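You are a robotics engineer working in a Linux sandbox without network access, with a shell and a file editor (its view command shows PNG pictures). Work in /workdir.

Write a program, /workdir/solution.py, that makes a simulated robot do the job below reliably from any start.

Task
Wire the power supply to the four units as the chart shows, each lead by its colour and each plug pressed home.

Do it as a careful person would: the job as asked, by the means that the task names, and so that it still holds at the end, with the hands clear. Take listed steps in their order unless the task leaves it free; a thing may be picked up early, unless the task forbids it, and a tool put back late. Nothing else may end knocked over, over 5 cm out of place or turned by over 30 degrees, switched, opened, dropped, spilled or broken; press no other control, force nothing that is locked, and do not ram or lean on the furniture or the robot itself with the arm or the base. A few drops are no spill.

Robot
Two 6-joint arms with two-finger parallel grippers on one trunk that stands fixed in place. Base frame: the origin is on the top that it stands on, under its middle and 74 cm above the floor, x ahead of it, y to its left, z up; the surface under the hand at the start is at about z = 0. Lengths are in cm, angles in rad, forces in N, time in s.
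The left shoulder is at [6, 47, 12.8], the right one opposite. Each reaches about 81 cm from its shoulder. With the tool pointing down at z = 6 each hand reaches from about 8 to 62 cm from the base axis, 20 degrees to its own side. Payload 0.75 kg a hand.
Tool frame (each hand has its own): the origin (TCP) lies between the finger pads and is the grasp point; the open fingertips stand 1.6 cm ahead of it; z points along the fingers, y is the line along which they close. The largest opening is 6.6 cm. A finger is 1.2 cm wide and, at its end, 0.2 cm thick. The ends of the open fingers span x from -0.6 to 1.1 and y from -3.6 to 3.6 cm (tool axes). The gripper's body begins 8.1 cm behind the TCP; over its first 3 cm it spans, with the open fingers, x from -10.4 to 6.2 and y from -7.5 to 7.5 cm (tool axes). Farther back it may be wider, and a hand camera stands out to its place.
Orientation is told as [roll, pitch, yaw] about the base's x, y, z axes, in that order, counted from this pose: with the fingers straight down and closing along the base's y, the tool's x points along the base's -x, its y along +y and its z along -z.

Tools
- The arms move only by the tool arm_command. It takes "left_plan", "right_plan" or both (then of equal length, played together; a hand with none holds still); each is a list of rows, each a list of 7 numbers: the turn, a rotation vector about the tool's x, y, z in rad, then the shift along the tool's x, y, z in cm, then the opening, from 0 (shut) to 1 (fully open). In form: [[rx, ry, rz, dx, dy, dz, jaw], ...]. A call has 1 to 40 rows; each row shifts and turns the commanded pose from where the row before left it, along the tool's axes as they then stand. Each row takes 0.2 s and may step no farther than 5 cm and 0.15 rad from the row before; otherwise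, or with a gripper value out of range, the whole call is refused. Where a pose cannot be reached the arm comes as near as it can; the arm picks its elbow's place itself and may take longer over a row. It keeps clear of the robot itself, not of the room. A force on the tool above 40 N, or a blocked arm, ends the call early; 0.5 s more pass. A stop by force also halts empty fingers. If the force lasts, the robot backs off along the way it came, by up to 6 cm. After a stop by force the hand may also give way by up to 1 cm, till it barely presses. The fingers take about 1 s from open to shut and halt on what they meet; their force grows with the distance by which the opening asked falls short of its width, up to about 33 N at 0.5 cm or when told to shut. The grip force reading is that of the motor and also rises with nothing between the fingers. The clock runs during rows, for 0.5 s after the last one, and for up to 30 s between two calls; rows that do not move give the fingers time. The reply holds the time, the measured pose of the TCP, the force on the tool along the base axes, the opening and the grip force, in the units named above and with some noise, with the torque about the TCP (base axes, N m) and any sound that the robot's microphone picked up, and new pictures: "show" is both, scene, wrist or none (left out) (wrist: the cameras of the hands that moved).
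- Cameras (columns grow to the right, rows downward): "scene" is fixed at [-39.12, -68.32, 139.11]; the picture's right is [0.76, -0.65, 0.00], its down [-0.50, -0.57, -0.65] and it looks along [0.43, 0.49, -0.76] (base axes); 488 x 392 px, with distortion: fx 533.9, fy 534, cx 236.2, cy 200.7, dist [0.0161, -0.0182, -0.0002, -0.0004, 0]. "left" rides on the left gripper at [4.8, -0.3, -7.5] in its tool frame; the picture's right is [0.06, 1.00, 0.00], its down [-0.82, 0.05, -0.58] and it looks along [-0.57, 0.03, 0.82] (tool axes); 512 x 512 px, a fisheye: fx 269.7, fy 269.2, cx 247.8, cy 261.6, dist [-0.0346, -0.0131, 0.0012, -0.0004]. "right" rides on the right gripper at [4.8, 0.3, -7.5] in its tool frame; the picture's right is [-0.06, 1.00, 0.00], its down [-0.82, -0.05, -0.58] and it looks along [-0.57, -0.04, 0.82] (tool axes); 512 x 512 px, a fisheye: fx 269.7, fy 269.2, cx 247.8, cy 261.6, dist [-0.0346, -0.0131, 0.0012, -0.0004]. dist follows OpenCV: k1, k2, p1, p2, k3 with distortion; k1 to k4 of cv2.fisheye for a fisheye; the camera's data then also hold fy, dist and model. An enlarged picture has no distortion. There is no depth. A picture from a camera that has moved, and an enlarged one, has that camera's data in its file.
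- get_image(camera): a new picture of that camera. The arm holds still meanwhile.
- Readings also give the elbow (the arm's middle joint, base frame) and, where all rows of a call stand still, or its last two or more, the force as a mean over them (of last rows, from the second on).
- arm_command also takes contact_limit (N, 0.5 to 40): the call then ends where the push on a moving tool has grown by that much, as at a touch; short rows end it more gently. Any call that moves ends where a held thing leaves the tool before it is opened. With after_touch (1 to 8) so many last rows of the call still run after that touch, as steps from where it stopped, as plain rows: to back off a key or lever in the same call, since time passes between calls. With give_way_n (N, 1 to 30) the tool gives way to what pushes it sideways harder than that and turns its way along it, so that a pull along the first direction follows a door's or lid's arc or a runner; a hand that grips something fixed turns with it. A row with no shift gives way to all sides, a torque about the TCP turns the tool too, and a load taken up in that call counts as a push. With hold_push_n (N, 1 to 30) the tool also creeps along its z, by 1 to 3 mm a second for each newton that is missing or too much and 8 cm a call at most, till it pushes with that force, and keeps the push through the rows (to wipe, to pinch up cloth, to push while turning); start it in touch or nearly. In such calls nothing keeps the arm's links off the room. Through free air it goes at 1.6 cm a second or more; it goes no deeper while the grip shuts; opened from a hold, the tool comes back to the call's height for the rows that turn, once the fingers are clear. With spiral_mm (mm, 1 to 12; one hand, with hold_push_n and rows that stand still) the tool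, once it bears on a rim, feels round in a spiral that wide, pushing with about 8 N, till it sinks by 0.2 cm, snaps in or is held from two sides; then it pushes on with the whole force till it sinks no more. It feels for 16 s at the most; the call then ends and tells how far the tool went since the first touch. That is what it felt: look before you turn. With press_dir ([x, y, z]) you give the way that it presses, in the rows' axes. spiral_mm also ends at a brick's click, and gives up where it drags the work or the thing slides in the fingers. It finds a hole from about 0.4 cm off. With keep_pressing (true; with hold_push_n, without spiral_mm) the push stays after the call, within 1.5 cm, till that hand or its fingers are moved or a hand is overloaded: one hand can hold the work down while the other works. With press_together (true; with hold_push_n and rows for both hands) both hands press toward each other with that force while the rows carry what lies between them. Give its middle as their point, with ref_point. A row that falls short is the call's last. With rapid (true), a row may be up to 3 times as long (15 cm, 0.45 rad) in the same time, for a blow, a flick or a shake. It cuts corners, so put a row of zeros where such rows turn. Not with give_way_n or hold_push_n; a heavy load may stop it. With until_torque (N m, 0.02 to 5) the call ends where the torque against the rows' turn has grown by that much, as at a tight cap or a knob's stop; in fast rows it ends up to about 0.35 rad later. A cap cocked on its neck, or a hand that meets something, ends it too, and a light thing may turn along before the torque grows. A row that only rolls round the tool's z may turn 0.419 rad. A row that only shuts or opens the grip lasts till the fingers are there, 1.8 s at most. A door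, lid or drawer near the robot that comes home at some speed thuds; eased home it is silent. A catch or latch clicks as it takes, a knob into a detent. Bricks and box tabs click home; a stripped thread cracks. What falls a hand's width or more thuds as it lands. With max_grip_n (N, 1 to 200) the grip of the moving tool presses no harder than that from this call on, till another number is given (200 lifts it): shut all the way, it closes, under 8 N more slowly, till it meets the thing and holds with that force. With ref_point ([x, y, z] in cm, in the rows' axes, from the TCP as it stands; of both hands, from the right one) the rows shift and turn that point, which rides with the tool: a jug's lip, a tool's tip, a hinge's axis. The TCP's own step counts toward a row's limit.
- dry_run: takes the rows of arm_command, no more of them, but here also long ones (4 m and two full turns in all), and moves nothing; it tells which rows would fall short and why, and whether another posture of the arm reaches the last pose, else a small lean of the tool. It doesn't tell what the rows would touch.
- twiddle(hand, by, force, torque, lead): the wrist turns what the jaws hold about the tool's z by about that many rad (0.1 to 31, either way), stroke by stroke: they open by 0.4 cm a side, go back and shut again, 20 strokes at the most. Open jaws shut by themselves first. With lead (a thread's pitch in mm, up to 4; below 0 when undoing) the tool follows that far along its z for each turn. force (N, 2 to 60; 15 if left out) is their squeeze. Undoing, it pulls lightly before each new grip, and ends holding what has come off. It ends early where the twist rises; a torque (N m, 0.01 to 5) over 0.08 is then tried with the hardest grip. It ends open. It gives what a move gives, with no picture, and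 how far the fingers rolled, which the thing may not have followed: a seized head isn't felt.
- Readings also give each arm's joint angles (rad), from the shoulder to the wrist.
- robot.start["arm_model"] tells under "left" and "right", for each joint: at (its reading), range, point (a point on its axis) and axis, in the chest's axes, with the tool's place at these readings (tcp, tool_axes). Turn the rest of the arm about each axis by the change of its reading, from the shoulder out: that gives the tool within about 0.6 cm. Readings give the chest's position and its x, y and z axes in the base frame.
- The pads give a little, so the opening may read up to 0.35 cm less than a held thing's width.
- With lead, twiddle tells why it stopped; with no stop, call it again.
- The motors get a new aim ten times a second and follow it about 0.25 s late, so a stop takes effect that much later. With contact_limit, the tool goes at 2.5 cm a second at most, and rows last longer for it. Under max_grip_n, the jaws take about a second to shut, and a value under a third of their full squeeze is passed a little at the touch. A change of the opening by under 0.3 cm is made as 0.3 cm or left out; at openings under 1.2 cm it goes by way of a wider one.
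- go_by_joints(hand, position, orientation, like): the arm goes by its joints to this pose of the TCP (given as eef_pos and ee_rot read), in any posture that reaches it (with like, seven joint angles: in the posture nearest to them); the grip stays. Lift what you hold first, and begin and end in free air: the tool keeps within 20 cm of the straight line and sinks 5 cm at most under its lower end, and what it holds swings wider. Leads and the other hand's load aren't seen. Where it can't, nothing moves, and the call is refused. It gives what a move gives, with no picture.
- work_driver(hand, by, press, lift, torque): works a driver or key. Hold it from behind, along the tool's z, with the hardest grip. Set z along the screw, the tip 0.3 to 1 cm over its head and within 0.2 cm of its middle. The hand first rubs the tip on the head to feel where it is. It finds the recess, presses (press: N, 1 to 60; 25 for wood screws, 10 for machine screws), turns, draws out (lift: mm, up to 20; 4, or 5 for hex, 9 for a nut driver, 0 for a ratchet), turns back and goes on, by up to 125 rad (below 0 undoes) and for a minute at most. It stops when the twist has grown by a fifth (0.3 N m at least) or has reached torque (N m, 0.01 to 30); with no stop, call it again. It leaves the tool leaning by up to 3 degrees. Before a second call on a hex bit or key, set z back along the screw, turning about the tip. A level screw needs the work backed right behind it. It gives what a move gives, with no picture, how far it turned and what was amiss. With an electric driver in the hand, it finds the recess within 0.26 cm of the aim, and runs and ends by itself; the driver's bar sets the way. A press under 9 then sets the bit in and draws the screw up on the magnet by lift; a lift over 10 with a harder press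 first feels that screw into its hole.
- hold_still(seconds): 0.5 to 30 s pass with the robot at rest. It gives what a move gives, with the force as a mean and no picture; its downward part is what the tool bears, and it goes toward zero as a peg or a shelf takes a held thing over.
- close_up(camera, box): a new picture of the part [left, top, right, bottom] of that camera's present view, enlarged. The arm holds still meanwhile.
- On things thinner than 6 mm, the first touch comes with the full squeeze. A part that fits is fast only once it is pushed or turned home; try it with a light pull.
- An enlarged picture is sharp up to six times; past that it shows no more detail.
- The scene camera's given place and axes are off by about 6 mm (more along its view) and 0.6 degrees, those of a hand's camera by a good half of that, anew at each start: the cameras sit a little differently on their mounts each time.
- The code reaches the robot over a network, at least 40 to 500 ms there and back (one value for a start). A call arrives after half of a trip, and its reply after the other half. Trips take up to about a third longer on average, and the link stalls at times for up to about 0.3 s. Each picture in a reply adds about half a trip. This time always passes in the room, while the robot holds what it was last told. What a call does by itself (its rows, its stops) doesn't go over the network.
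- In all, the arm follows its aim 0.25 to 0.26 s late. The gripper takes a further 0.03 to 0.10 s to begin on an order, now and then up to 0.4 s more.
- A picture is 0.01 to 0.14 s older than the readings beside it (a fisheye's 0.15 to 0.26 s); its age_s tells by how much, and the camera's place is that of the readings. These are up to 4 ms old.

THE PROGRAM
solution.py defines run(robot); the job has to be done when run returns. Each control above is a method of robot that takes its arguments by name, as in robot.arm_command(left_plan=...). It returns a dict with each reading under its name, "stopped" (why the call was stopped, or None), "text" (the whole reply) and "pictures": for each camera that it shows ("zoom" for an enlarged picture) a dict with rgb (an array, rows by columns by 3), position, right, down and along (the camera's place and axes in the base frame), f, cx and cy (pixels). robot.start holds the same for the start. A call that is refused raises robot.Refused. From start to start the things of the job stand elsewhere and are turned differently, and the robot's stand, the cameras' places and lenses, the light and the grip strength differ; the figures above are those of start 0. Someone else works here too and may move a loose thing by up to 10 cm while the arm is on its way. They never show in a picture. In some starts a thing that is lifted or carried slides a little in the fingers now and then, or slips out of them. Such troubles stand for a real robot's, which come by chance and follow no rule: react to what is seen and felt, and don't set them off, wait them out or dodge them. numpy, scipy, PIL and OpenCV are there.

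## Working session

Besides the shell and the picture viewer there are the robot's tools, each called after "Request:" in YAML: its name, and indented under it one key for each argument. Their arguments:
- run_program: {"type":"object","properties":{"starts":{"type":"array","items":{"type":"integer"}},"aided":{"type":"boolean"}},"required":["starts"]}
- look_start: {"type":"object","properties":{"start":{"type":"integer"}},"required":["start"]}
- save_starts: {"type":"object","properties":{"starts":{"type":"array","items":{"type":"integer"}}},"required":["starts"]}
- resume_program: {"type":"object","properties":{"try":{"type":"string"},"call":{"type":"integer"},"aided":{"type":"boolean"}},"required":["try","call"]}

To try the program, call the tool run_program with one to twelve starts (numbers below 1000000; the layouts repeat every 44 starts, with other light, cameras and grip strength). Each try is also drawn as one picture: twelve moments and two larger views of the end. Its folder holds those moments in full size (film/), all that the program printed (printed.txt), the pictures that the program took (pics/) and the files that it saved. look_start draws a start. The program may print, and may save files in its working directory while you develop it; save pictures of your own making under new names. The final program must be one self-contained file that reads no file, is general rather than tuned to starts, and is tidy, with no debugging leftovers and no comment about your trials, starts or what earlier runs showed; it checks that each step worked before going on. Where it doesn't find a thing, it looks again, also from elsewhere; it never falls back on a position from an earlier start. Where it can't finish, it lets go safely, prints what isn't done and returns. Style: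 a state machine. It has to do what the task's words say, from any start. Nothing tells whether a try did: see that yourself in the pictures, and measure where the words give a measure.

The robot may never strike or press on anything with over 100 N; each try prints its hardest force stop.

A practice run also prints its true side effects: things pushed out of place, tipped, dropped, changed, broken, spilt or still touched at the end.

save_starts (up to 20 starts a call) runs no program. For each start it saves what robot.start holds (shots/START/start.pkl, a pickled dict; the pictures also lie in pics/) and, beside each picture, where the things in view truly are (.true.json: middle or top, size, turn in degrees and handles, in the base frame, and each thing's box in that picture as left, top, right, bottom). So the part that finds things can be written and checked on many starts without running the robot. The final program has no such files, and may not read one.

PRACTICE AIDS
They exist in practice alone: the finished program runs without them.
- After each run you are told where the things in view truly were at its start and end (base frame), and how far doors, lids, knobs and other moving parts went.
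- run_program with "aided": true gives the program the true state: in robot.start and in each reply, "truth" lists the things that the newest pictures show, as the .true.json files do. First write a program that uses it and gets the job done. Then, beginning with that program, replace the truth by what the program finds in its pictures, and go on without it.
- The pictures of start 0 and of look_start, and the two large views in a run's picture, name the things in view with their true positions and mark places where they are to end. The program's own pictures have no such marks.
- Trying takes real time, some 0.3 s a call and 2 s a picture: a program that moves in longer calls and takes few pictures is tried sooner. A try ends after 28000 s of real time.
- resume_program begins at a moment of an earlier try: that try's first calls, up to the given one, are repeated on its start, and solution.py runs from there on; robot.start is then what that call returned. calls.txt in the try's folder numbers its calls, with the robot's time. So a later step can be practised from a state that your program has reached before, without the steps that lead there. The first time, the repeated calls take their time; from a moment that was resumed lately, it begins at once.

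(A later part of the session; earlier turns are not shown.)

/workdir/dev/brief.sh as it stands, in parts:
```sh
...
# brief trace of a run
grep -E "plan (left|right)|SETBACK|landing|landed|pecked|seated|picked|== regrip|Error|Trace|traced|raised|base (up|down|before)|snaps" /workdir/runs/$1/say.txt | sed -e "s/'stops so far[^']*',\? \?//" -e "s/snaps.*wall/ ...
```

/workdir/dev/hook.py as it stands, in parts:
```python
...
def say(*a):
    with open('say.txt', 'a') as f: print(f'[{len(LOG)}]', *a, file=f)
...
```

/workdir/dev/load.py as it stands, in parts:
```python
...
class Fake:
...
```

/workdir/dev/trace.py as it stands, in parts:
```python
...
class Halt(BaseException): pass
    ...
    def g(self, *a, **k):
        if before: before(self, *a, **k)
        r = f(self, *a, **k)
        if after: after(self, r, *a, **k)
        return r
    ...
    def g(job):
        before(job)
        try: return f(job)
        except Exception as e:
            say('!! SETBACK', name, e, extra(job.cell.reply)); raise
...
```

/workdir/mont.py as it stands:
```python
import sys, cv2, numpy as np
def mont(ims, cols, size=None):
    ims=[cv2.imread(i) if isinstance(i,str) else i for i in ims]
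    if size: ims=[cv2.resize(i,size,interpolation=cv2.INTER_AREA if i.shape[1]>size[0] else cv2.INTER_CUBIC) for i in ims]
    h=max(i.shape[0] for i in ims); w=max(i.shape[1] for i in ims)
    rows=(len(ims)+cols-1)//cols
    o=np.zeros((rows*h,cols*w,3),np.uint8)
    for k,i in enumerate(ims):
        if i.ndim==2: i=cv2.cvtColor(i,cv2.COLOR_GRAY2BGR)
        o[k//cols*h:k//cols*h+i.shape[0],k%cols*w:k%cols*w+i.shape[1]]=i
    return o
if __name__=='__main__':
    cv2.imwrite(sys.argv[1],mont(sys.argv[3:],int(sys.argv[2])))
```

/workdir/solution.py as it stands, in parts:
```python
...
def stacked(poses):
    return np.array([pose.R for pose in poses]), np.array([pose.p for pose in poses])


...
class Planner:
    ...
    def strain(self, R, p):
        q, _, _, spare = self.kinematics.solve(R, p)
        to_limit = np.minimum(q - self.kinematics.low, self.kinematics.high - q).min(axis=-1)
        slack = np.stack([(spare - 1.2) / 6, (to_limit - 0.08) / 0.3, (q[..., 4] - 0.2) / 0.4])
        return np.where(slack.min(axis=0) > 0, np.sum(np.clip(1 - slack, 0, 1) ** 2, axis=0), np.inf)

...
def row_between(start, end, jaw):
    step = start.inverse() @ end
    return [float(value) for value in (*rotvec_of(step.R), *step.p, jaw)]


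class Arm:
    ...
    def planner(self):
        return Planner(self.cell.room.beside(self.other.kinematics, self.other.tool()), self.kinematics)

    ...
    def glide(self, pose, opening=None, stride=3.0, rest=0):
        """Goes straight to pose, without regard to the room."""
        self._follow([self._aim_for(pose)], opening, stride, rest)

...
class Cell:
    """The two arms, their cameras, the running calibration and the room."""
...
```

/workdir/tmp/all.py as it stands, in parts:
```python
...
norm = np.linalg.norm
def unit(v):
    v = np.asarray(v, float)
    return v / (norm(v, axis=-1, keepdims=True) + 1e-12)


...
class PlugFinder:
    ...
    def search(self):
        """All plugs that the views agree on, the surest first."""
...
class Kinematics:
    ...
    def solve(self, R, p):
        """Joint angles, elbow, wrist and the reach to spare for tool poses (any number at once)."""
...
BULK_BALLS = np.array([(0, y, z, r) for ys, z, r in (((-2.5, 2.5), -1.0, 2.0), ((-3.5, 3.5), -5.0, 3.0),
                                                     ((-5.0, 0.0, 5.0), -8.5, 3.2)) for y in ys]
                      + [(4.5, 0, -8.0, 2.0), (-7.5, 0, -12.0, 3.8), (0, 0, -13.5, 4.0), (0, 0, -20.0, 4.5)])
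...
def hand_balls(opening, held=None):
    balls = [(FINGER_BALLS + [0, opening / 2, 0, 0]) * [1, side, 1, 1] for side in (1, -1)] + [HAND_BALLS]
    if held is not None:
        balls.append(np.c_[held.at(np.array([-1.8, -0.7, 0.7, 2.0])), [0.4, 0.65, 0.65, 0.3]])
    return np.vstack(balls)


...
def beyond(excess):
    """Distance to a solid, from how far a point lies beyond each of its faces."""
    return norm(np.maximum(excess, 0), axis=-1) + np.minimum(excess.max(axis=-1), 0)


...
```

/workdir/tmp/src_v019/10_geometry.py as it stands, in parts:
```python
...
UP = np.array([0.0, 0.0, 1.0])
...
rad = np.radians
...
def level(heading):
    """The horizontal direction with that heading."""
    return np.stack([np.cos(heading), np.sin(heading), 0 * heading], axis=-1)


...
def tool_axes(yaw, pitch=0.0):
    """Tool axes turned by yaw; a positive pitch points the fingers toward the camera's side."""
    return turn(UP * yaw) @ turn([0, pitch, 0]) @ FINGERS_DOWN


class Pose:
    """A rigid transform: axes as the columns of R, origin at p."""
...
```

```bash
cd /workdir && cat src/10_geometry.py | sed -n 1,100p; cat src/*.py > solution.py; cat >> solution.py <<'EOF'


def run(robot):
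    import pickle
    cell = Cell(robot); rng = np.random.default_rng(int(abs(robot.start['left_eef_pos'][0]) * 100)); out = []
    arm = cell.arms['left']; k = arm.kinematics
    cell.arms['right'].glide(Pose(tool_axes(0.0), [30.0, -44.0, 30.0]))
    arm.glide(Pose(tool_axes(0.0), [30.0, 30.0, 25.0]))
    while len(out) < 250:
        R = tool_axes(rng.uniform(-np.pi, np.pi), rng.uniform(-0.7, 0.95))
        b = rad(rng.uniform(-130, 25)); z = rng.choice([rng.uniform(1, 10), rng.uniform(1, 25)])
        poses = [Pose(R, k.shoulder * [1, 1, 0] + r * level(b) + z * UP) for r in np.arange(42, 6, -1.0)]
        if np.isinf(arm.planner.strain(*stacked(poses[:1]))[0]): continue
        ps = [arm.aim] + poses
        try: text = robot.dry_run(left_plan=[row_between(a, c, 0.4) for a, c in zip(ps, ps[1:])])['text']
        except robot.Refused as e: text = 'REFUSED ' + str(e)
        out.append((R, [p.p for p in poses], text))
        if len(out) < 6: print(text)
    pickle.dump(out, open('probe.pkl', 'wb'))
EOF
```

```text
"""Wires the power supply to the four units as the chart shows. Lengths are in cm, angles in rad."""
import copy
import itertools
from collections import Counter, namedtuple
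from enum import Enum, auto

import cv2
import numpy as np
from PIL import Image, ImageDraw, ImageFont
from scipy import ndimage
from scipy.linalg import block_diag
from scipy.optimize import least_squares
from scipy.spatial.distance import cdist
from scipy.spatial.transform import Rotation

# ---------------------------------------------------------------- geometry

UP = np.array([0.0, 0.0, 1.0])
FINGERS_DOWN = np.diag([-1.0, 1.0, -1.0])
rad = np.radians
norm = np.linalg.norm


def unit(v):
    v = np.asarray(v, float)
    return v / (norm(v, axis=-1, keepdims=True) + 1e-12)


def turn(rotvec):
    return Rotation.from_rotvec(np.array(rotvec, float)).as_matrix()


def rotvec_of(R):
    return Rotation.from_matrix(R).as_rotvec()


def turns_about(axis, angles):
    return Rotation.from_rotvec(np.multiply.outer(angles, axis)).as_matrix()


def level(heading):
    """The horizontal direction with that heading."""
    return np.stack([np.cos(heading), np.sin(heading), 0 * heading], axis=-1)


def heading_of(v):
    return np.arctan2(v[..., 1], v[..., 0])


def wrapped(angle):
    return (angle + np.pi) % (2 * np.pi) - np.pi


def angle_between(a, b):
    return np.arccos(np.clip(np.sum(unit(a) * unit(b), axis=-1), -1, 1))


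def turn_onto(a, b):
    """The smallest rotation that takes direction a to direction b."""
    return turn(unit(np.cross(a, b)) * angle_between(a, b))


def across(axis):
    """Two unit vectors square to axis and to each other."""
    u = unit(np.cross(axis, UP if abs(axis[2]) < 0.9 else [1.0, 0.0, 0.0]))
    return u, np.cross(axis, u)


def tool_axes(yaw, pitch=0.0):
    """Tool axes turned by yaw; a positive pitch points the fingers toward the camera's side."""
    return turn(UP * yaw) @ turn([0, pitch, 0]) @ FINGERS_DOWN


class Pose:
    """A rigid transform: axes as the columns of R, origin at p."""

    def __init__(self, R=np.eye(3), p=(0, 0, 0)):
        self.R, self.p = np.array(R, float), np.array(p, float)

    def __matmul__(self, other):
        return Pose(self.R @ other.R, self.R @ other.p + self.p)

    def __call__(self, points):
        return np.asarray(points, float) @ self.R.T + self.p

    def local(self, points):
        return (np.asarray(points, float) - self.p) @ self.R

    def inverse(self):
        return Pose(self.R.T, -self.R.T @ self.p)

    def shifted(self, shift):
        return Pose(self.R, self.p + shift)

    def nudged(self, x):
        """Shifted by x[:3] and turned about its own origin by x[3:], both in outer axes."""
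        return Pose(turn(x[3:]) @ self.R, self.p + x[:3])

    def offset_to(self, other):
        return np.r_[other.p - self.p, rotvec_of(other.R @ self.R.T)]
```

Request:
run_program:
  starts: [1,3]
  aided: true

```text
start 1: the program ran to its end; ended at 87 s after 252 calls; force stops 0; side effects: none; picture: runs/023_start1/film.png
truly, at the start (base frame, cm): red lead middle [42.6, -5.3, 0.3]; red plug middle [33.7, -3.2, 0.7], turned 90.0 degrees; red plug middle [33.7, -7.4, 0.7], turned 90.0 degrees; blue lead middle [16.4, 31.6, 0.8]; blue plug middle [11.5, 31.3, 0.7], turned 63.0 degrees; blue plug middle [9.6, 27.6, 0.7], turned 63.0 degrees; yellow lead middle [29.1, 38.9, 0.3]; yellow plug middle [19.9, 39.0, 0.7], turned 103.0 degrees; yellow plug middle [20.9, 34.9, 0.7], turned 103.0 degrees; green lead middle [35.9, -22.0, 0.3]; green plug middle [28.5, -16.6, 0.7], turned 67.0 degrees; green plug middle [26.9, -20.4, 0.7], turned 67.0 degrees; machine base middle [31.2, 13.8, 2.3], turned -84.0 degrees; wiring chart middle [55.0, 17.6, 13.3], turned -76.0 degrees; new temperature probe middle [34.4, -31.6, 2.8], turned -84.0 degrees; probe holder middle [34.4, -31.6, 1.2], turned -84.0 degrees
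truly, at the end (base frame, cm): red lead middle [42.6, -5.3, 0.3]; red plug middle [33.7, -3.2, 0.7], turned 90.0 degrees; red plug middle [33.7, -7.4, 0.7], turned 90.0 degrees; blue lead middle [16.4, 31.6, 0.8]; blue plug middle [11.5, 31.3, 0.7], turned 63.0 degrees; blue plug middle [9.6, 27.6, 0.7], turned 63.0 degrees; yellow lead middle [29.1, 38.9, 0.3]; yellow plug middle [19.9, 39.0, 0.7], turned 103.0 degrees; yellow plug middle [20.9, 34.9, 0.7], turned 103.0 degrees; green lead middle [35.9, -22.0, 0.3]; green plug middle [28.5, -16.6, 0.7], turned 67.0 degrees; green plug middle [26.9, -20.4, 0.7], turned 67.0 degrees; head cover middle [34.4, -51.9, 6.7], turned -84.0 degrees; machine base middle [31.2, 13.8, 2.3], turned -84.0 degrees; new temperature probe middle [34.4, -31.6, 2.8], turned -84.0 degrees; probe holder middle [34.4, -31.6, 1.2], turned -84.0 degrees
left hand would fall short: row 1, 2, 3 (row 1: the arm would meet the robot's body; short by 2.7 cm and 0.052 rad; another posture of the arm reaches the last pose)
left hand would fall short: row 31, 32, 33, 34, 35, 36 (row 31: the arm would meet the robot's body; short by 0.9 cm and 0.0 rad; no clear posture reaches the last pose from here)
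left hand would fall short: row 25, 26, 27, 28, 29, 30, 31, 32, 33, 34, 35, 36 (row 25: the arm would meet the robot's body; short by 0.4 cm and 0.0 rad; no clear posture reaches the last pose from here)
left hand would fall short: row 28, 29, 30, 31, 32, 33, 34, 35, 36 (row 28: the arm would meet the robot's body; short by 0.4 cm and 0.0 rad; no clear posture reaches the last pose from here)
left hand would fall short: row 28, 29, 30, 31, 32, 33, 34, 35, 36 (row 28: the arm would meet the robot's body; short by 0.5 cm and 0.0 rad; no clear posture reaches the last pose from here)

start 3: the program ran to its end; ended at 55 s after 252 calls; force stops 0; side effects: none; picture: runs/023_start3/film.png
truly, at the start (base frame, cm): red lead middle [28.4, 6.7, 0.3]; red plug middle [19.4, 7.8, 0.7], turned 96.0 degrees; red plug middle [19.8, 3.6, 0.7], turned 96.0 degrees; blue lead middle [32.3, 46.7, 0.3]; blue plug middle [24.0, 43.0, 0.7], turned 127.0 degrees; blue plug middle [26.5, 39.7, 0.7], turned 127.0 degrees; yellow lead middle [24.5, 26.6, 0.3]; yellow plug middle [15.7, 24.1, 0.7], turned 119.0 degrees; yellow plug middle [17.8, 20.5, 0.7], turned 119.0 degrees; green lead middle [32.6, -8.4, 0.3]; green plug middle [23.6, -6.9, 0.7], turned 94.0 degrees; green plug middle [23.8, -11.1, 0.7], turned 94.0 degrees; machine base middle [37.1, 12.5, 2.3], turned -90.0 degrees; wiring chart middle [60.5, 19.7, 13.3], turned -87.0 degrees; new temperature probe middle [35.3, -33.0, 2.8], turned -90.0 degrees; probe holder middle [35.3, -33.0, 1.2], turned -90.0 degrees
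truly, at the end (base frame, cm): red lead middle [28.4, 6.7, 0.3]; red plug middle [19.4, 7.8, 0.7], turned 96.0 degrees; red plug middle [19.8, 3.6, 0.7], turned 96.0 degrees; blue lead middle [32.3, 46.7, 0.3]; blue plug middle [24.0, 43.0, 0.7], turned 127.0 degrees; blue plug middle [26.5, 39.7, 0.7], turned 127.0 degrees; yellow lead middle [24.5, 26.6, 0.3]; yellow plug middle [15.7, 24.1, 0.7], turned 119.0 degrees; yellow plug middle [17.8, 20.5, 0.7], turned 119.0 degrees; green lead middle [32.6, -8.4, 0.3]; green plug middle [23.6, -6.9, 0.7], turned 94.0 degrees; green plug middle [23.8, -11.1, 0.7], turned 94.0 degrees; head cover middle [33.1, -53.2, 6.7], turned -90.0 degrees; machine base middle [37.1, 12.5, 2.3], turned -90.0 degrees; new temperature probe middle [35.3, -33.0, 2.8], turned -90.0 degrees; probe holder middle [35.3, -33.0, 1.2], turned -90.0 degrees
left hand would fall short: row 35, 36 (row 35: the arm would meet the robot's body; short by 0.4 cm and 0.0 rad; no clear posture reaches the last pose from here; it does with the tool turned by [0.14, 0.209, -0.087] rad about the base axes)
left hand would fall short: row 30, 31, 32, 33, 34, 35, 36 (row 30: the arm would meet the robot's body; short by 1.0 cm and 0.0 rad; no clear posture reaches the last pose from here)
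left hand would fall short: row 28, 29, 30, 31, 32, 33, 34, 35, 36 (row 28: the arm would meet the robot's body; short by 0.7 cm and 0.0 rad; no clear posture reaches the last pose from here)
left hand would fall short: row 34, 35, 36 (row 34: the arm would meet the robot's body; short by 0.9 cm and 0.0 rad; no clear posture reaches the last pose from here)
left hand would fall short: row 36 (row 36: the arm would meet the robot's body; short by 0.8 cm and 0.0 rad; no clear posture reaches the last pose from here; it does with the tool turned by [-0.262, 0.017, -0.035] rad about the base axes)
```

```bash
cd /workdir && cat > tmp/t3.py <<'EOF'
exec(open('/workdir/dev/load.py').read())
import re
start=pickle.load(open('/workdir/shots/1/start.pkl','rb')); cell=Cell(Fake(start)); k=cell.calibration.kinematics['left']
B=[];why=Counter(); FREE=[]
for f in glob.glob('/workdir/runs/023_*/probe.pkl'):
    for R,ps,text in pickle.load(open(f,'rb')):
        m=re.search(r'\(row (\d+): ([^;]*); short by ([\d.]+) cm',text)
        if not m: why[text[:30]]+=1; FREE.append((R,ps[-1])); continue
        why[m[2]]+=1
        j=int(m[1])-1
        if 'body' in m[2] and j>3:
            out=unit(ps[j-1]-ps[j]); B.append((R,ps[j]+min(float(m[3]),1.3)*out))
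print(why,len(B))
R=np.array([b[0] for b in B]); p=np.array([b[1] for b in B])
pickle.dump((R,p),open('/workdir/tmp/body.pkl','wb'))
q,el,wr,sp=k.solve(R,p)
print('span',np.percentile(norm(wr-k.shoulder,axis=1),[0,1,5,25,50,75,100]))
def gap(x,R,p):
    h=x[:-2].reshape(-1,4); h=np.vstack([h,h*[1,-1,1,1]])
    c=p[:,None]+np.einsum('nij,bj->nbi',R,h[:,:3])-k.shoulder
    c[...,2]-=np.clip(c[...,2],x[-2],x[-1])
    return (norm(c,axis=-1)-h[:,3]).min(axis=1)
x0=np.r_[np.array([(0,5,-9,14),(-8,0,-12,14),(0,0,-20,16),(4,0,-8,12),(0,1,0,10)]).ravel(),-10,1.]
r=least_squares(lambda x:np.r_[gap(x,R,p),0.05*(x-x0)],x0,loss='soft_l1',f_scale=.5)
print(r.x[:-2].reshape(-1,4),r.x[-2:]); g=gap(r.x,R,p); print(np.percentile(g,[0,1,5,25,50,75,95,99,100]))
for i in np.argsort(-g)[:25]: print('%.1f'%g[i],p[i],R[i][:,2],R[i][:,0],wr[i],q[i])
EOF
python tmp/t3.py
```

```text
Counter({"the arm would meet the robot's body": 366, 'joint 6 at its end (1 is at the shoulder)': 70, 'every row is in reach': 52, 'joint 1 at its end (1 is at the shoulder)': 4, 'joint 4 at its end (1 is at the shoulder)': 3, 'joint 5 at its end (1 is at the shoulder)': 3, "the arm can't take that pose from this posture": 2}) 325
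span [11.52 12.38 14.29 18.82 21.11 22.94 29.03]
[[ -0.33   5.38  -9.58  14.73]
 [-13.2   -4.21 -12.8    8.49]
 [  0.    -0.   -20.    16.  ]
 [  2.56  -1.73 -10.99  14.06]
 [ -0.04   3.38  -2.61  14.1 ]] [-8.98 -8.98]
[-2.36 -1.72 -1.28 -0.48 -0.03  0.49  1.85  3.22  5.22]
5.2 [14.65 45.19 20.53] [ 0.54  0.41 -0.74] [0.59 0.44 0.68] [ 3.84 37.06 35.23] [ 1.79 -0.9   2.5  -0.53  2.09 -0.85]
4.5 [14.68 46.33 19.3 ] [ 0.36 -0.38 -0.85] [-0.58  0.62 -0.53] [ 7.49 53.97 36.29] [-1.36 -1.03  2.5   0.49  1.97 -2.06]
3.3 [11.39 40.26 17.24] [ 0.33 -0.24 -0.91] [-0.74  0.53 -0.41] [ 4.73 45.01 35.46] [ 2.14 -1.25  2.57 -0.43  1.79  1.42]
3.2 [16.72 43.41 17.38] [ 0.29 -0.59 -0.75] [ 0.34 -0.68  0.66] [10.88 55.17 32.43] [-1.03 -0.92  2.6   0.61  1.85  1.05]
3.2 [ 6.65 36.6  17.63] [-0.47 -0.4  -0.78] [ 0.6   0.51 -0.62] [16.03 44.67 33.3 ] [ 0.23 -0.89  2.56  0.55  1.86 -2.15]
3.1 [ 5.93 38.5  17.23] [ 0.17 -0.36 -0.92] [-0.4   0.83 -0.4 ] [ 2.47 45.6  35.58] [ 2.76 -1.19  2.56 -0.42  1.79  1.56]
3.0 [13.53 42.64 17.77] [ 0.04 -0.46 -0.89] [ 0.08 -0.89  0.46] [12.76 51.76 35.52] [-0.61 -0.99  2.52  0.42  1.84  1.11]
2.9 [13.24 39.08 15.97] [ 0.31 -0.48 -0.82] [ 0.45 -0.69  0.57] [ 7.02 48.62 32.38] [-1.01 -1.31  2.68  0.6   1.98  1.33]
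2.5 [19.4  48.89  8.59] [-0.61 -0.17 -0.77] [-0.74 -0.21  0.63] [31.6  52.33 24.03] [-0.21 -0.09  2.36  0.04  1.56  0.05]
2.5 [22.78 52.05  1.48] [ 0.07  0.02 -1.  ] [-0.95 -0.31 -0.07] [21.41 51.61 21.4 ] [-0.29 -0.35  2.73 -0.    0.69  0.02]
2.4 [13.7  44.47 16.86] [ 0.23 -0.29 -0.93] [ 0.58 -0.73  0.37] [ 9.05 50.32 35.38] [-0.83 -1.16  2.56  0.39  1.79  1.49]
2.4 [19.   47.13  9.04] [-0.63 -0.05 -0.77] [-0.77 -0.06  0.64] [31.68 48.19 24.44] [-0.05 -0.12  2.37  0.02  1.58  0.03]
2.3 [14.39 41.73 16.91] [ 0.   -0.59 -0.81] [ 0.   -0.81  0.59] [14.32 53.42 33.11] [-0.66 -0.88  2.56  0.5   1.84  0.96]
2.3 [-1.65 34.45  9.24] [ 0.62  0.26 -0.74] [0.68 0.29 0.67] [-14.01  29.21  24.02] [ 2.42 -0.07  2.34 -0.22  1.59 -0.25]
2.1 [ 7.11 33.04  9.39] [ 0.18  0.45 -0.88] [0.32 0.82 0.48] [ 3.58 24.09 26.89] [ 1.68 -0.26  2.41 -0.13  1.48 -0.23]
2.0 [12.4  39.57 17.05] [-0.42 -0.63 -0.65] [-0.36 -0.54  0.76] [20.88 52.16 30.02] [-0.33 -0.61  2.55  0.51  1.91  0.64]
1.9 [ 4.27 39.39 16.16] [ 0.1  -0.27 -0.96] [-0.33  0.9  -0.29] [ 2.27 44.87 35.26] [ 2.62 -1.17  2.56 -0.29  1.69  1.36]
1.8 [12.71 40.81 16.51] [-0.17 -0.51 -0.85] [-0.27 -0.8   0.53] [16.09 50.89 33.41] [-0.37 -0.87  2.55  0.44  1.82  0.91]
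1.8 [ 9.63 34.1   8.45] [-0.41  0.56 -0.72] [-0.42  0.58  0.7 ] [17.81 22.87 22.8 ] [ 1.12 -0.04  2.35  0.12  1.59  0.13]
1.7 [ 6.95 38.45 16.65] [-0.55 -0.12 -0.83] [-0.81 -0.18  0.56] [17.92 40.91 33.16] [ 0.47 -0.75  2.51  0.38  1.84  0.71]
1.5 [-4.51 24.32  2.38] [-0.21 -0.26 -0.94] [-0.6  -0.73  0.33] [-0.33 29.43 21.23] [ 1.92 -0.25  2.65  0.26  0.44  2.58]
1.5 [ 6.43 34.29  8.99] [ 0.03  0.32 -0.95] [0.08 0.94 0.32] [ 5.87 27.92 27.91] [ 1.58 -0.43  2.51 -0.03  1.39 -0.07]
1.4 [20.31 51.92  6.78] [-0.3  -0.45 -0.84] [-0.46 -0.7   0.54] [26.3  60.99 23.54] [-0.6  -0.13  2.42  0.21  1.4   0.29]
1.4 [17.42 42.6  14.92] [ 0.6   0.34 -0.73] [0.64 0.36 0.68] [ 5.51 35.91 29.5 ] [ 1.61 -0.81  2.66 -0.63  1.72 -0.97]
1.4 [15.63 45.55 15.71] [ 0.21 -0.45 -0.87] [-0.37  0.78 -0.5 ] [11.34 54.57 33.  ] [-0.96 -0.94  2.59  0.46  1.75 -2.06]
```

```bash
cd /workdir && cat > tmp/t3.py <<'EOF'
exec(open('/workdir/dev/load.py').read())
start=pickle.load(open('/workdir/shots/1/start.pkl','rb')); cell=Cell(Fake(start)); k=cell.calibration.kinematics['left']
R,p=pickle.load(open('/workdir/tmp/body.pkl','rb'))
q,el,wr,sp=k.solve(R,p)
keep=(wr[:,0]>-3); R,p,el,wr,q=R[keep],p[keep],el[keep],wr[keep],q[keep]
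def seg(c,a,b):
    u=b-a; t=np.clip(np.sum((c-a)*u,-1)/np.sum(u*u,-1),0,1); return norm(c-a-t[...,None]*u,axis=-1)
def gap(x,R,p,el,which=False):
    h=x[:-4].reshape(-1,4); h=np.vstack([h,h*[1,-1,1,1]])
    c=p[:,None]+np.einsum('nij,bj->nbi',R,h[:,:3])
    a=seg(c,k.shoulder+x[-4]*UP,k.shoulder+x[-3]*UP)-h[:,3]
    b=seg(c,k.shoulder+x[-1]*(el-k.shoulder)[:,None],el[:,None])-h[:,3]-x[-2]
    g=np.c_[a,b]
    return g.argmin(axis=1) if which else g.min(axis=1)
rng=np.random.default_rng(0); best=None
for it in range(14):
    x0=np.r_[np.array([(0,5,-9,13),(-8,0,-12,13),(0,0,-20,14),(4,0,-8,11),(0,1,0,9)]).ravel()+rng.normal(0,1,20),-10,1.,-2,.1]
    r=least_squares(lambda x:np.r_[gap(x,R,p,el),0.03*(x-x0)],x0,loss='soft_l1',f_scale=.4,max_nfev=60)
    if best is None or r.cost<best.cost: best=r
r=best
print(r.x[:-4].reshape(-1,4),r.x[-4:]); g=gap(r.x,R,p,el); print(np.percentile(g,[0,1,5,25,50,75,95,99,100])); w=gap(r.x,R,p,el,True); print(sorted(Counter(zip(w//10,w%5)).items()))
for i in np.argsort(-g)[:8]: print('%.1f'%g[i],p[i],R[i][:,2],R[i][:,0],wr[i],q[i])
EOF
python tmp/t3.py
```

```text
[[  0.19   3.78  -3.08  14.14]
 [-14.25  -4.08 -12.24   7.97]
 [ -0.37   3.54 -10.19  16.52]
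 [ -3.09   1.06  16.56   5.04]
 [ -1.47   2.03  -1.93   8.76]] [ -9.63 -21.11  -6.37   0.15]
[-1.7  -1.5  -0.93 -0.41 -0.    0.35  1.16  1.89  2.88]
[((np.int64(0), np.int64(0)), 201), ((np.int64(0), np.int64(1)), 11), ((np.int64(0), np.int64(2)), 56), ((np.int64(0), np.int64(3)), 10), ((np.int64(1), np.int64(0)), 19), ((np.int64(1), np.int64(1)), 1), ((np.int64(1), np.int64(2)), 5)]
2.9 [22.78 52.05  1.48] [ 0.07  0.02 -1.  ] [-0.95 -0.31 -0.07] [21.41 51.61 21.4 ] [-0.29 -0.35  2.73 -0.    0.69  0.02]
2.6 [ 7.11 33.04  9.39] [ 0.18  0.45 -0.88] [0.32 0.82 0.48] [ 3.58 24.09 26.89] [ 1.68 -0.26  2.41 -0.13  1.48 -0.23]
2.1 [ 6.43 34.29  8.99] [ 0.03  0.32 -0.95] [0.08 0.94 0.32] [ 5.87 27.92 27.91] [ 1.58 -0.43  2.51 -0.03  1.39 -0.07]
1.9 [18.05 45.55  8.98] [-0.34  0.03 -0.94] [-0.94  0.08  0.34] [24.82 44.96 27.76] [ 0.11 -0.43  2.52  0.01  1.4   0.02]
1.7 [20.31 51.92  6.78] [-0.3  -0.45 -0.84] [-0.46 -0.7   0.54] [26.3  60.99 23.54] [-0.6  -0.13  2.42  0.21  1.4   0.29]
1.6 [16.81 36.74  8.56] [-0.    0.42 -0.91] [-0.    0.91  0.42] [16.86 28.29 26.65] [ 1.05 -0.31  2.46 -0.22  1.38 -0.44]
1.4 [21.11 48.68  7.5 ] [-0.37 -0.6  -0.71] [-0.37 -0.6   0.71] [28.56 60.66 21.64] [-0.54 -0.02  2.38  0.33  1.51  0.32]
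1.4 [22.05 52.69  3.2 ] [-0.04 -0.06 -1.  ] [ 0.49  0.87 -0.07] [22.77 53.95 23.12] [-0.39 -0.33  2.63  0.06  0.9  -2.52]
```

```bash
cd /workdir && cat > tmp/t3.py <<'EOF'
exec(open('/workdir/dev/load.py').read())
start=pickle.load(open('/workdir/shots/1/start.pkl','rb')); cell=Cell(Fake(start)); k=cell.calibration.kinematics['left']
R,p=pickle.load(open('/workdir/tmp/body.pkl','rb'))
q,el,wr,sp=k.solve(R,p)
keep=(wr[:,0]>-3); R,p,el,wr,q=R[keep],p[keep],el[keep],wr[keep],q[keep]
def seg(c,a,b):
    u=b-a; t=np.clip(np.sum((c-a)*u,-1)/np.sum(u*u,-1),0,1); return norm(c-a-t[...,None]*u,axis=-1)
from scipy.optimize import minimize
for name,h in (('hand',hand_balls(2.6)),('bulk',BULK_BALLS)):
    c=p[:,None]+np.einsum('nij,bj->nbi',R,h[:,:3]); rr=norm(c[...,:2]-k.shoulder[:2],axis=-1); z=c[...,2]
    up=(seg(c,k.shoulder,el[:,None])-h[:,3]).min(axis=1)
    print(name,'upper',np.percentile(up,[0,5,25,50,75,95,100]))
    def gap(x):
        return np.min([(beyond(np.stack([rr-a,z-b],-1))-h[:,3]).min(axis=1) for a,b in x.reshape(-1,2)],axis=0)
    for x0 in ([14,2,11,17],[15,1,12,12,9,22],[11,20]):
        r=least_squares(gap,np.array(x0,float),loss='soft_l1',f_scale=.5); g=gap(r.x); print(r.x,np.percentile(g,[0,1,5,25,50,75,95,99,100]))
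    for i in np.argsort(-g)[:8]: print('%.1f'%g[i],p[i],R[i][:,2],R[i][:,0],wr[i],q[i])
print(np.percentile(q[:,2],[0,5,25,50,75,95,100]))
im=np.full((600,800,3),255,np.uint8)
for qq,pp in zip(q,p): cv2.circle(im,(int(qq[4]*300),int(600-(qq[2]-2)*500)),3,(0,0,255) if pp[2]>10 else (255,0,0),-1)
cv2.imwrite('/workdir/tmp/m.png',im)
EOF
python tmp/t3.py
```

```text
hand upper [ 3.    4.81  6.89  9.   10.58 12.61 13.91]
[ 9.28  1.06 11.03 10.89] [-2.89 -2.25 -1.61 -0.62 -0.09  0.84  3.12  5.14  8.19]
[ 23.46  -0.02  10.82  11.15   2.26 -10.01] [-3.15 -2.41 -1.57 -0.64 -0.06  0.69  2.87  4.88  7.93]
[10.93 11.09] [-3.1  -2.45 -1.58 -0.69 -0.1   0.82  2.92  4.94  7.98]
8.0 [14.65 45.19 20.53] [ 0.54  0.41 -0.74] [0.59 0.44 0.68] [ 3.84 37.06 35.23] [ 1.79 -0.9   2.5  -0.53  2.09 -0.85]
6.6 [14.68 46.33 19.3 ] [ 0.36 -0.38 -0.85] [-0.58  0.62 -0.53] [ 7.49 53.97 36.29] [-1.36 -1.03  2.5   0.49  1.97 -2.06]
5.1 [13.53 42.64 17.77] [ 0.04 -0.46 -0.89] [ 0.08 -0.89  0.46] [12.76 51.76 35.52] [-0.61 -0.99  2.52  0.42  1.84  1.11]
4.9 [ 6.65 36.6  17.63] [-0.47 -0.4  -0.78] [ 0.6   0.51 -0.62] [16.03 44.67 33.3 ] [ 0.23 -0.89  2.56  0.55  1.86 -2.15]
4.8 [16.72 43.41 17.38] [ 0.29 -0.59 -0.75] [ 0.34 -0.68  0.66] [10.88 55.17 32.43] [-1.03 -0.92  2.6   0.61  1.85  1.05]
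4.6 [12.4  39.57 17.05] [-0.42 -0.63 -0.65] [-0.36 -0.54  0.76] [20.88 52.16 30.02] [-0.33 -0.61  2.55  0.51  1.91  0.64]
4.5 [11.39 40.26 17.24] [ 0.33 -0.24 -0.91] [-0.74  0.53 -0.41] [ 4.73 45.01 35.46] [ 2.14 -1.25  2.57 -0.43  1.79  1.42]
4.5 [ 5.93 38.5  17.23] [ 0.17 -0.36 -0.92] [-0.4   0.83 -0.4 ] [ 2.47 45.6  35.58] [ 2.76 -1.19  2.56 -0.42  1.79  1.56]
bulk upper [ 2.81  4.52  6.39  8.81 10.31 12.31 13.69]
[18.3   0.77 10.13 10.94] [-3.08 -2.3  -1.55 -0.41 -0.03  0.63  3.54  5.47  8.33]
[15.3   0.59 10.89  8.76  2.56 19.96] [-2.35 -1.24 -0.94 -0.42 -0.01  0.5   1.07  2.16  2.6 ]
[10.39 10.69] [-3.17 -2.16 -1.47 -0.52  0.02  0.66  3.79  5.72  8.58]
8.6 [14.65 45.19 20.53] [ 0.54  0.41 -0.74] [0.59 0.44 0.68] [ 3.84 37.06 35.23] [ 1.79 -0.9   2.5  -0.53  2.09 -0.85]
7.5 [14.68 46.33 19.3 ] [ 0.36 -0.38 -0.85] [-0.58  0.62 -0.53] [ 7.49 53.97 36.29] [-1.36 -1.03  2.5   0.49  1.97 -2.06]
6.0 [13.53 42.64 17.77] [ 0.04 -0.46 -0.89] [ 0.08 -0.89  0.46] [12.76 51.76 35.52] [-0.61 -0.99  2.52  0.42  1.84  1.11]
5.7 [ 6.65 36.6  17.63] [-0.47 -0.4  -0.78] [ 0.6   0.51 -0.62] [16.03 44.67 33.3 ] [ 0.23 -0.89  2.56  0.55  1.86 -2.15]
5.5 [11.39 40.26 17.24] [ 0.33 -0.24 -0.91] [-0.74  0.53 -0.41] [ 4.73 45.01 35.46] [ 2.14 -1.25  2.57 -0.43  1.79  1.42]
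5.5 [ 5.93 38.5  17.23] [ 0.17 -0.36 -0.92] [-0.4   0.83 -0.4 ] [ 2.47 45.6  35.58] [ 2.76 -1.19  2.56 -0.42  1.79  1.56]
5.4 [16.72 43.41 17.38] [ 0.29 -0.59 -0.75] [ 0.34 -0.68  0.66] [10.88 55.17 32.43] [-1.03 -0.92  2.6   0.61  1.85  1.05]
5.1 [13.7  44.47 16.86] [ 0.23 -0.29 -0.93] [ 0.58 -0.73  0.37] [ 9.05 50.32 35.38] [-0.83 -1.16  2.56  0.39  1.79  1.49]
[2.35 2.46 2.56 2.63 2.72 2.86 2.95]
```

View /workdir/tmp/m.png

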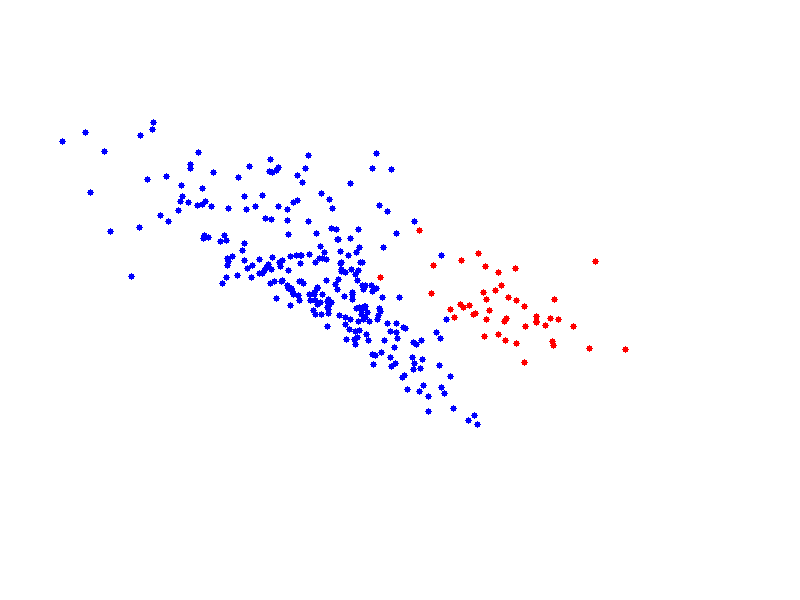

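```bash
cd /workdir && cat > dev/span.sh <<'EOF'
#!/bin/bash
# span.sh RUN first last [width]
awk -v a=$2 -v b=$3 '{n=substr($1,2,length($1)-2)+0; if (n>=a && n<=b) print}' /workdir/runs/$1/say.txt | sed -e "s/'stops so far[^']*',\? \?//" -e 's/  */ /g' | cut -c1-${4:-210}
EOF
chmod +x dev/span.sh; dev/span.sh 022_start6 118 175
```

```text
[118] seated C [38.61 17.12 6.08] ax[ 0.02 -0.04 -1. ] s0.97 gap 0.14 dist 15 TRUE [29.6, 9.9, 6.0] y-54 t0 [38.6, 17.1, 6.0] y40 t1
[118] == choose_lead yellow t=188 wall=574
[118] == find_plugs blue t=188 wall=574
[120] look left marks 14 tool [38.15 41.15 16.38] resid [ 0. -0.04 -0. ]
[122] look left marks 11 tool [41.45 32.36 18.58] resid [-0.01 0.01 0.06]
[122] note red ['[35.87 0.66 0.63] ax[-0.92 -0.39 0.06] s0.94', '[37.74 -3.13 0.57] ax[-0.95 -0.25 0.19] s0.93'] 2 TRUE [35.9, 0.7, 0.7] y115 t90 [37.6, -3.1, 0.7] y115 t90
[122] note blue ['[33.39 40.08 0.66] ax[-0.38 -0.93 0.02] s0.97', '[31.57 40.91 0.64] ax[-0.2 -0.98 0.04] s0.96'] 2 TRUE [31.5, 41.0, 0.7] y168 t90 [33.3, 40.1, 0.7] y158 t90
[122] note green ['[17.96 -5.2 0.83] ax[-0.96 0.13 -0.25] s0.95', '[19.91 -2. 0.52] ax[-0.7 0.69 0.2 ] s0.93'] 0 TRUE [20.0, -1.8, 0.7] y59 t90 [17.9, -5.4, 0.7] y59 t90
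[124] look left marks 11 tool [34.61 38.31 14.86] resid [-0. -0. -0.]
[126] look left marks 7 tool [26.83 44.52 13.41] resid [ 0. -0.02 0.02]
[126] note red ['[35.87 0.66 0.63] ax[-0.92 -0.39 0.06] s0.94', '[37.74 -3.13 0.57] ax[-0.95 -0.25 0.19] s0.93'] 2 TRUE [35.9, 0.7, 0.7] y115 t90 [37.6, -3.1, 0.7] y115 t90
[126] note blue ['[31.55 40.9 0.68] ax[-0.21 -0.98 0.05] s0.88', '[33.38 40.09 0.64] ax[-0.38 -0.93 0.02] s0.86'] 2 TRUE [31.5, 41.0, 0.7] y168 t90 [33.3, 40.1, 0.7] y158 t90
[126] note green ['[17.96 -5.2 0.83] ax[-0.96 0.13 -0.25] s0.95', '[19.91 -2. 0.52] ax[-0.7 0.69 0.2 ] s0.93'] 0 TRUE [20.0, -1.8, 0.7] y59 t90 [17.9, -5.4, 0.7] y59 t90
[126] == make_plan blue t=204 wall=616
[126] plan left 58 cost 12.5 blue [31.55 40.9 0.68] PUMP 
[126] == pick blue t=204 wall=618
[128] loose [31.56 40.81 0.64] ax[-0.14 -0.99 -0.1 ] s0.97 inhand [0.02 0.38 8.99] F 6.0 TRUE [31.5, 41.0, 0.7] y168 t90 [33.3, 40.1, 0.7] y158 t90
[130] loose [31.55 40.89 0.64] ax[-0.17 -0.98 -0.04] s0.97 inhand [ 0.14 -0.03 4.55] F -3.3 TRUE [31.5, 41.0, 0.7] y168 t90 [33.3, 40.1, 0.7] y158 t90
[135] loose [31.5 40.91 0.64] ax[-0.19 -0.98 -0.02] s0.95 inhand [ 0.11 -0.01 2.01] F 16.8 TRUE [31.5, 41.0, 0.7] y168 t90 [33.3, 40.1, 0.7] y158 t90
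[136] !! SETBACK pick the left arm was stopped ['stopped in row 1 (left hand): the force on the tool passed its limit at 48 N (the readings are from after the stop); the commanded pose is now the measured one']
[136] == recover blue t=222 wall=655
[137] relax ["stopped in row 2 (left hand): the force on the tool changed by as much as was asked; the commanded pose now lies on the row's line, as far along as the tool got"] [30.88 42.17 2.09] [-1.7 1.5 3.1]
[138] grip 2.6 2.55 [30.88 42.18 2.09]
[139] == choose_lead blue t=226 wall=662
[139] == find_plugs blue t=226 wall=662
[142] look left marks 21 tool [31.59 48.35 12.59] resid [ 0.02 -0.04 0.08]
[144] look left marks 9 tool [29.66 39.94 14.39] resid [-0.03 -0.01 -0.01]
[144] note red ['[35.87 0.66 0.63] ax[-0.92 -0.39 0.06] s0.94', '[37.74 -3.13 0.57] ax[-0.95 -0.25 0.19] s0.93'] 0 TRUE [35.9, 0.7, 0.7] y115 t90 [37.6, -3.1, 0.7] y115 t90
[144] note blue ['[31.55 40.9 0.64] ax[-0.21 -0.98 0.06] s0.97', '[33.37 40.09 0.68] ax[-0.38 -0.92 0.04] s0.97'] 2 TRUE [31.5, 41.0, 0.7] y168 t90 [33.3, 40.1, 0.7] y158 t90
[144] note green ['[17.96 -5.2 0.83] ax[-0.96 0.13 -0.25] s0.95', '[19.91 -2. 0.52] ax[-0.7 0.69 0.2 ] s0.93'] 0 TRUE [20.0, -1.8, 0.7] y59 t90 [17.9, -5.4, 0.7] y59 t90
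[144] == make_plan blue t=233 wall=679
[144] plan left 58 cost 12.7 blue [33.37 40.09 0.68] PUMP 
[144] == pick blue t=233 wall=681
[146] loose [33.29 40.04 0.64] ax[-0.49 -0.86 -0.18] s0.96 inhand [ 0.31 -0.25 8.21] F 1.1 TRUE [31.5, 41.0, 0.7] y168 t90 [33.3, 40.1, 0.7] y158 t90
[148] loose [33.3 40.08 0.64] ax[-0.42 -0.91 -0.03] s0.96 inhand [0.47 0.39 4.68] F -3.1 TRUE [31.5, 41.0, 0.7] y168 t90 [33.3, 40.1, 0.7] y158 t90
[153] loose [33.33 40.09 0.64] ax[-0.39 -0.92 -0.02] s0.95 inhand [ 0.03 -0.07 1.9 ] F 6.9 TRUE [31.5, 41.0, 0.7] y168 t90 [33.3, 40.1, 0.7] y158 t90
[156] loose [33.33 40.09 0.64] ax[-0.39 -0.92 -0.02] s0.94 inhand [ 0.03 -0.04 1.88] F 13.7 TRUE [31.5, 41.0, 0.7] y168 t90 [33.3, 40.1, 0.7] y158 t90
[159] loose [33.33 40.08 0.64] ax[-0.39 -0.92 -0.02] s0.95 inhand [ 0.02 -0.01 1.87] F 17.6 TRUE [31.5, 41.0, 0.7] y168 t90 [33.3, 40.1, 0.7] y158 t90
[162] loose [33.34 40.08 0.64] ax[-0.39 -0.92 -0.03] s0.95 inhand [0.04 0.01 1.83] F 24.5 TRUE [31.5, 41.0, 0.7] y168 t90 [33.3, 40.1, 0.7] y158 t90
[165] loose [33.35 40.08 0.64] ax[-0.39 -0.92 -0.02] s0.94 inhand [0.03 0.02 1.83] F 27.1 TRUE [31.5, 41.0, 0.7] y168 t90 [33.3, 40.1, 0.7] y158 t90
[168] loose [33.34 40.08 0.64] ax[-0.39 -0.92 -0.02] s0.94 inhand [0.02 0.02 1.82] F 30.2 TRUE [31.5, 41.0, 0.7] y168 t90 [33.3, 40.1, 0.7] y158 t90
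[171] loose [33.35 40.08 0.64] ax[-0.39 -0.92 -0.02] s0.94 inhand [0.03 0.02 1.82] F 32.1 TRUE [31.5, 41.0, 0.7] y168 t90 [33.3, 40.1, 0.7] y158 t90
[172] !! SETBACK pick the blue plug keeps moving away []
[172] == recover blue t=258 wall=748
[173] relax [] [34.36 40.68 2.06] [-3.6 0.6 7.7]
[174] grip 2.6 2.52 [34.36 40.68 2.06]
[175] == choose_lead blue t=262 wall=756
[175] == find_plugs blue t=262 wall=756
```

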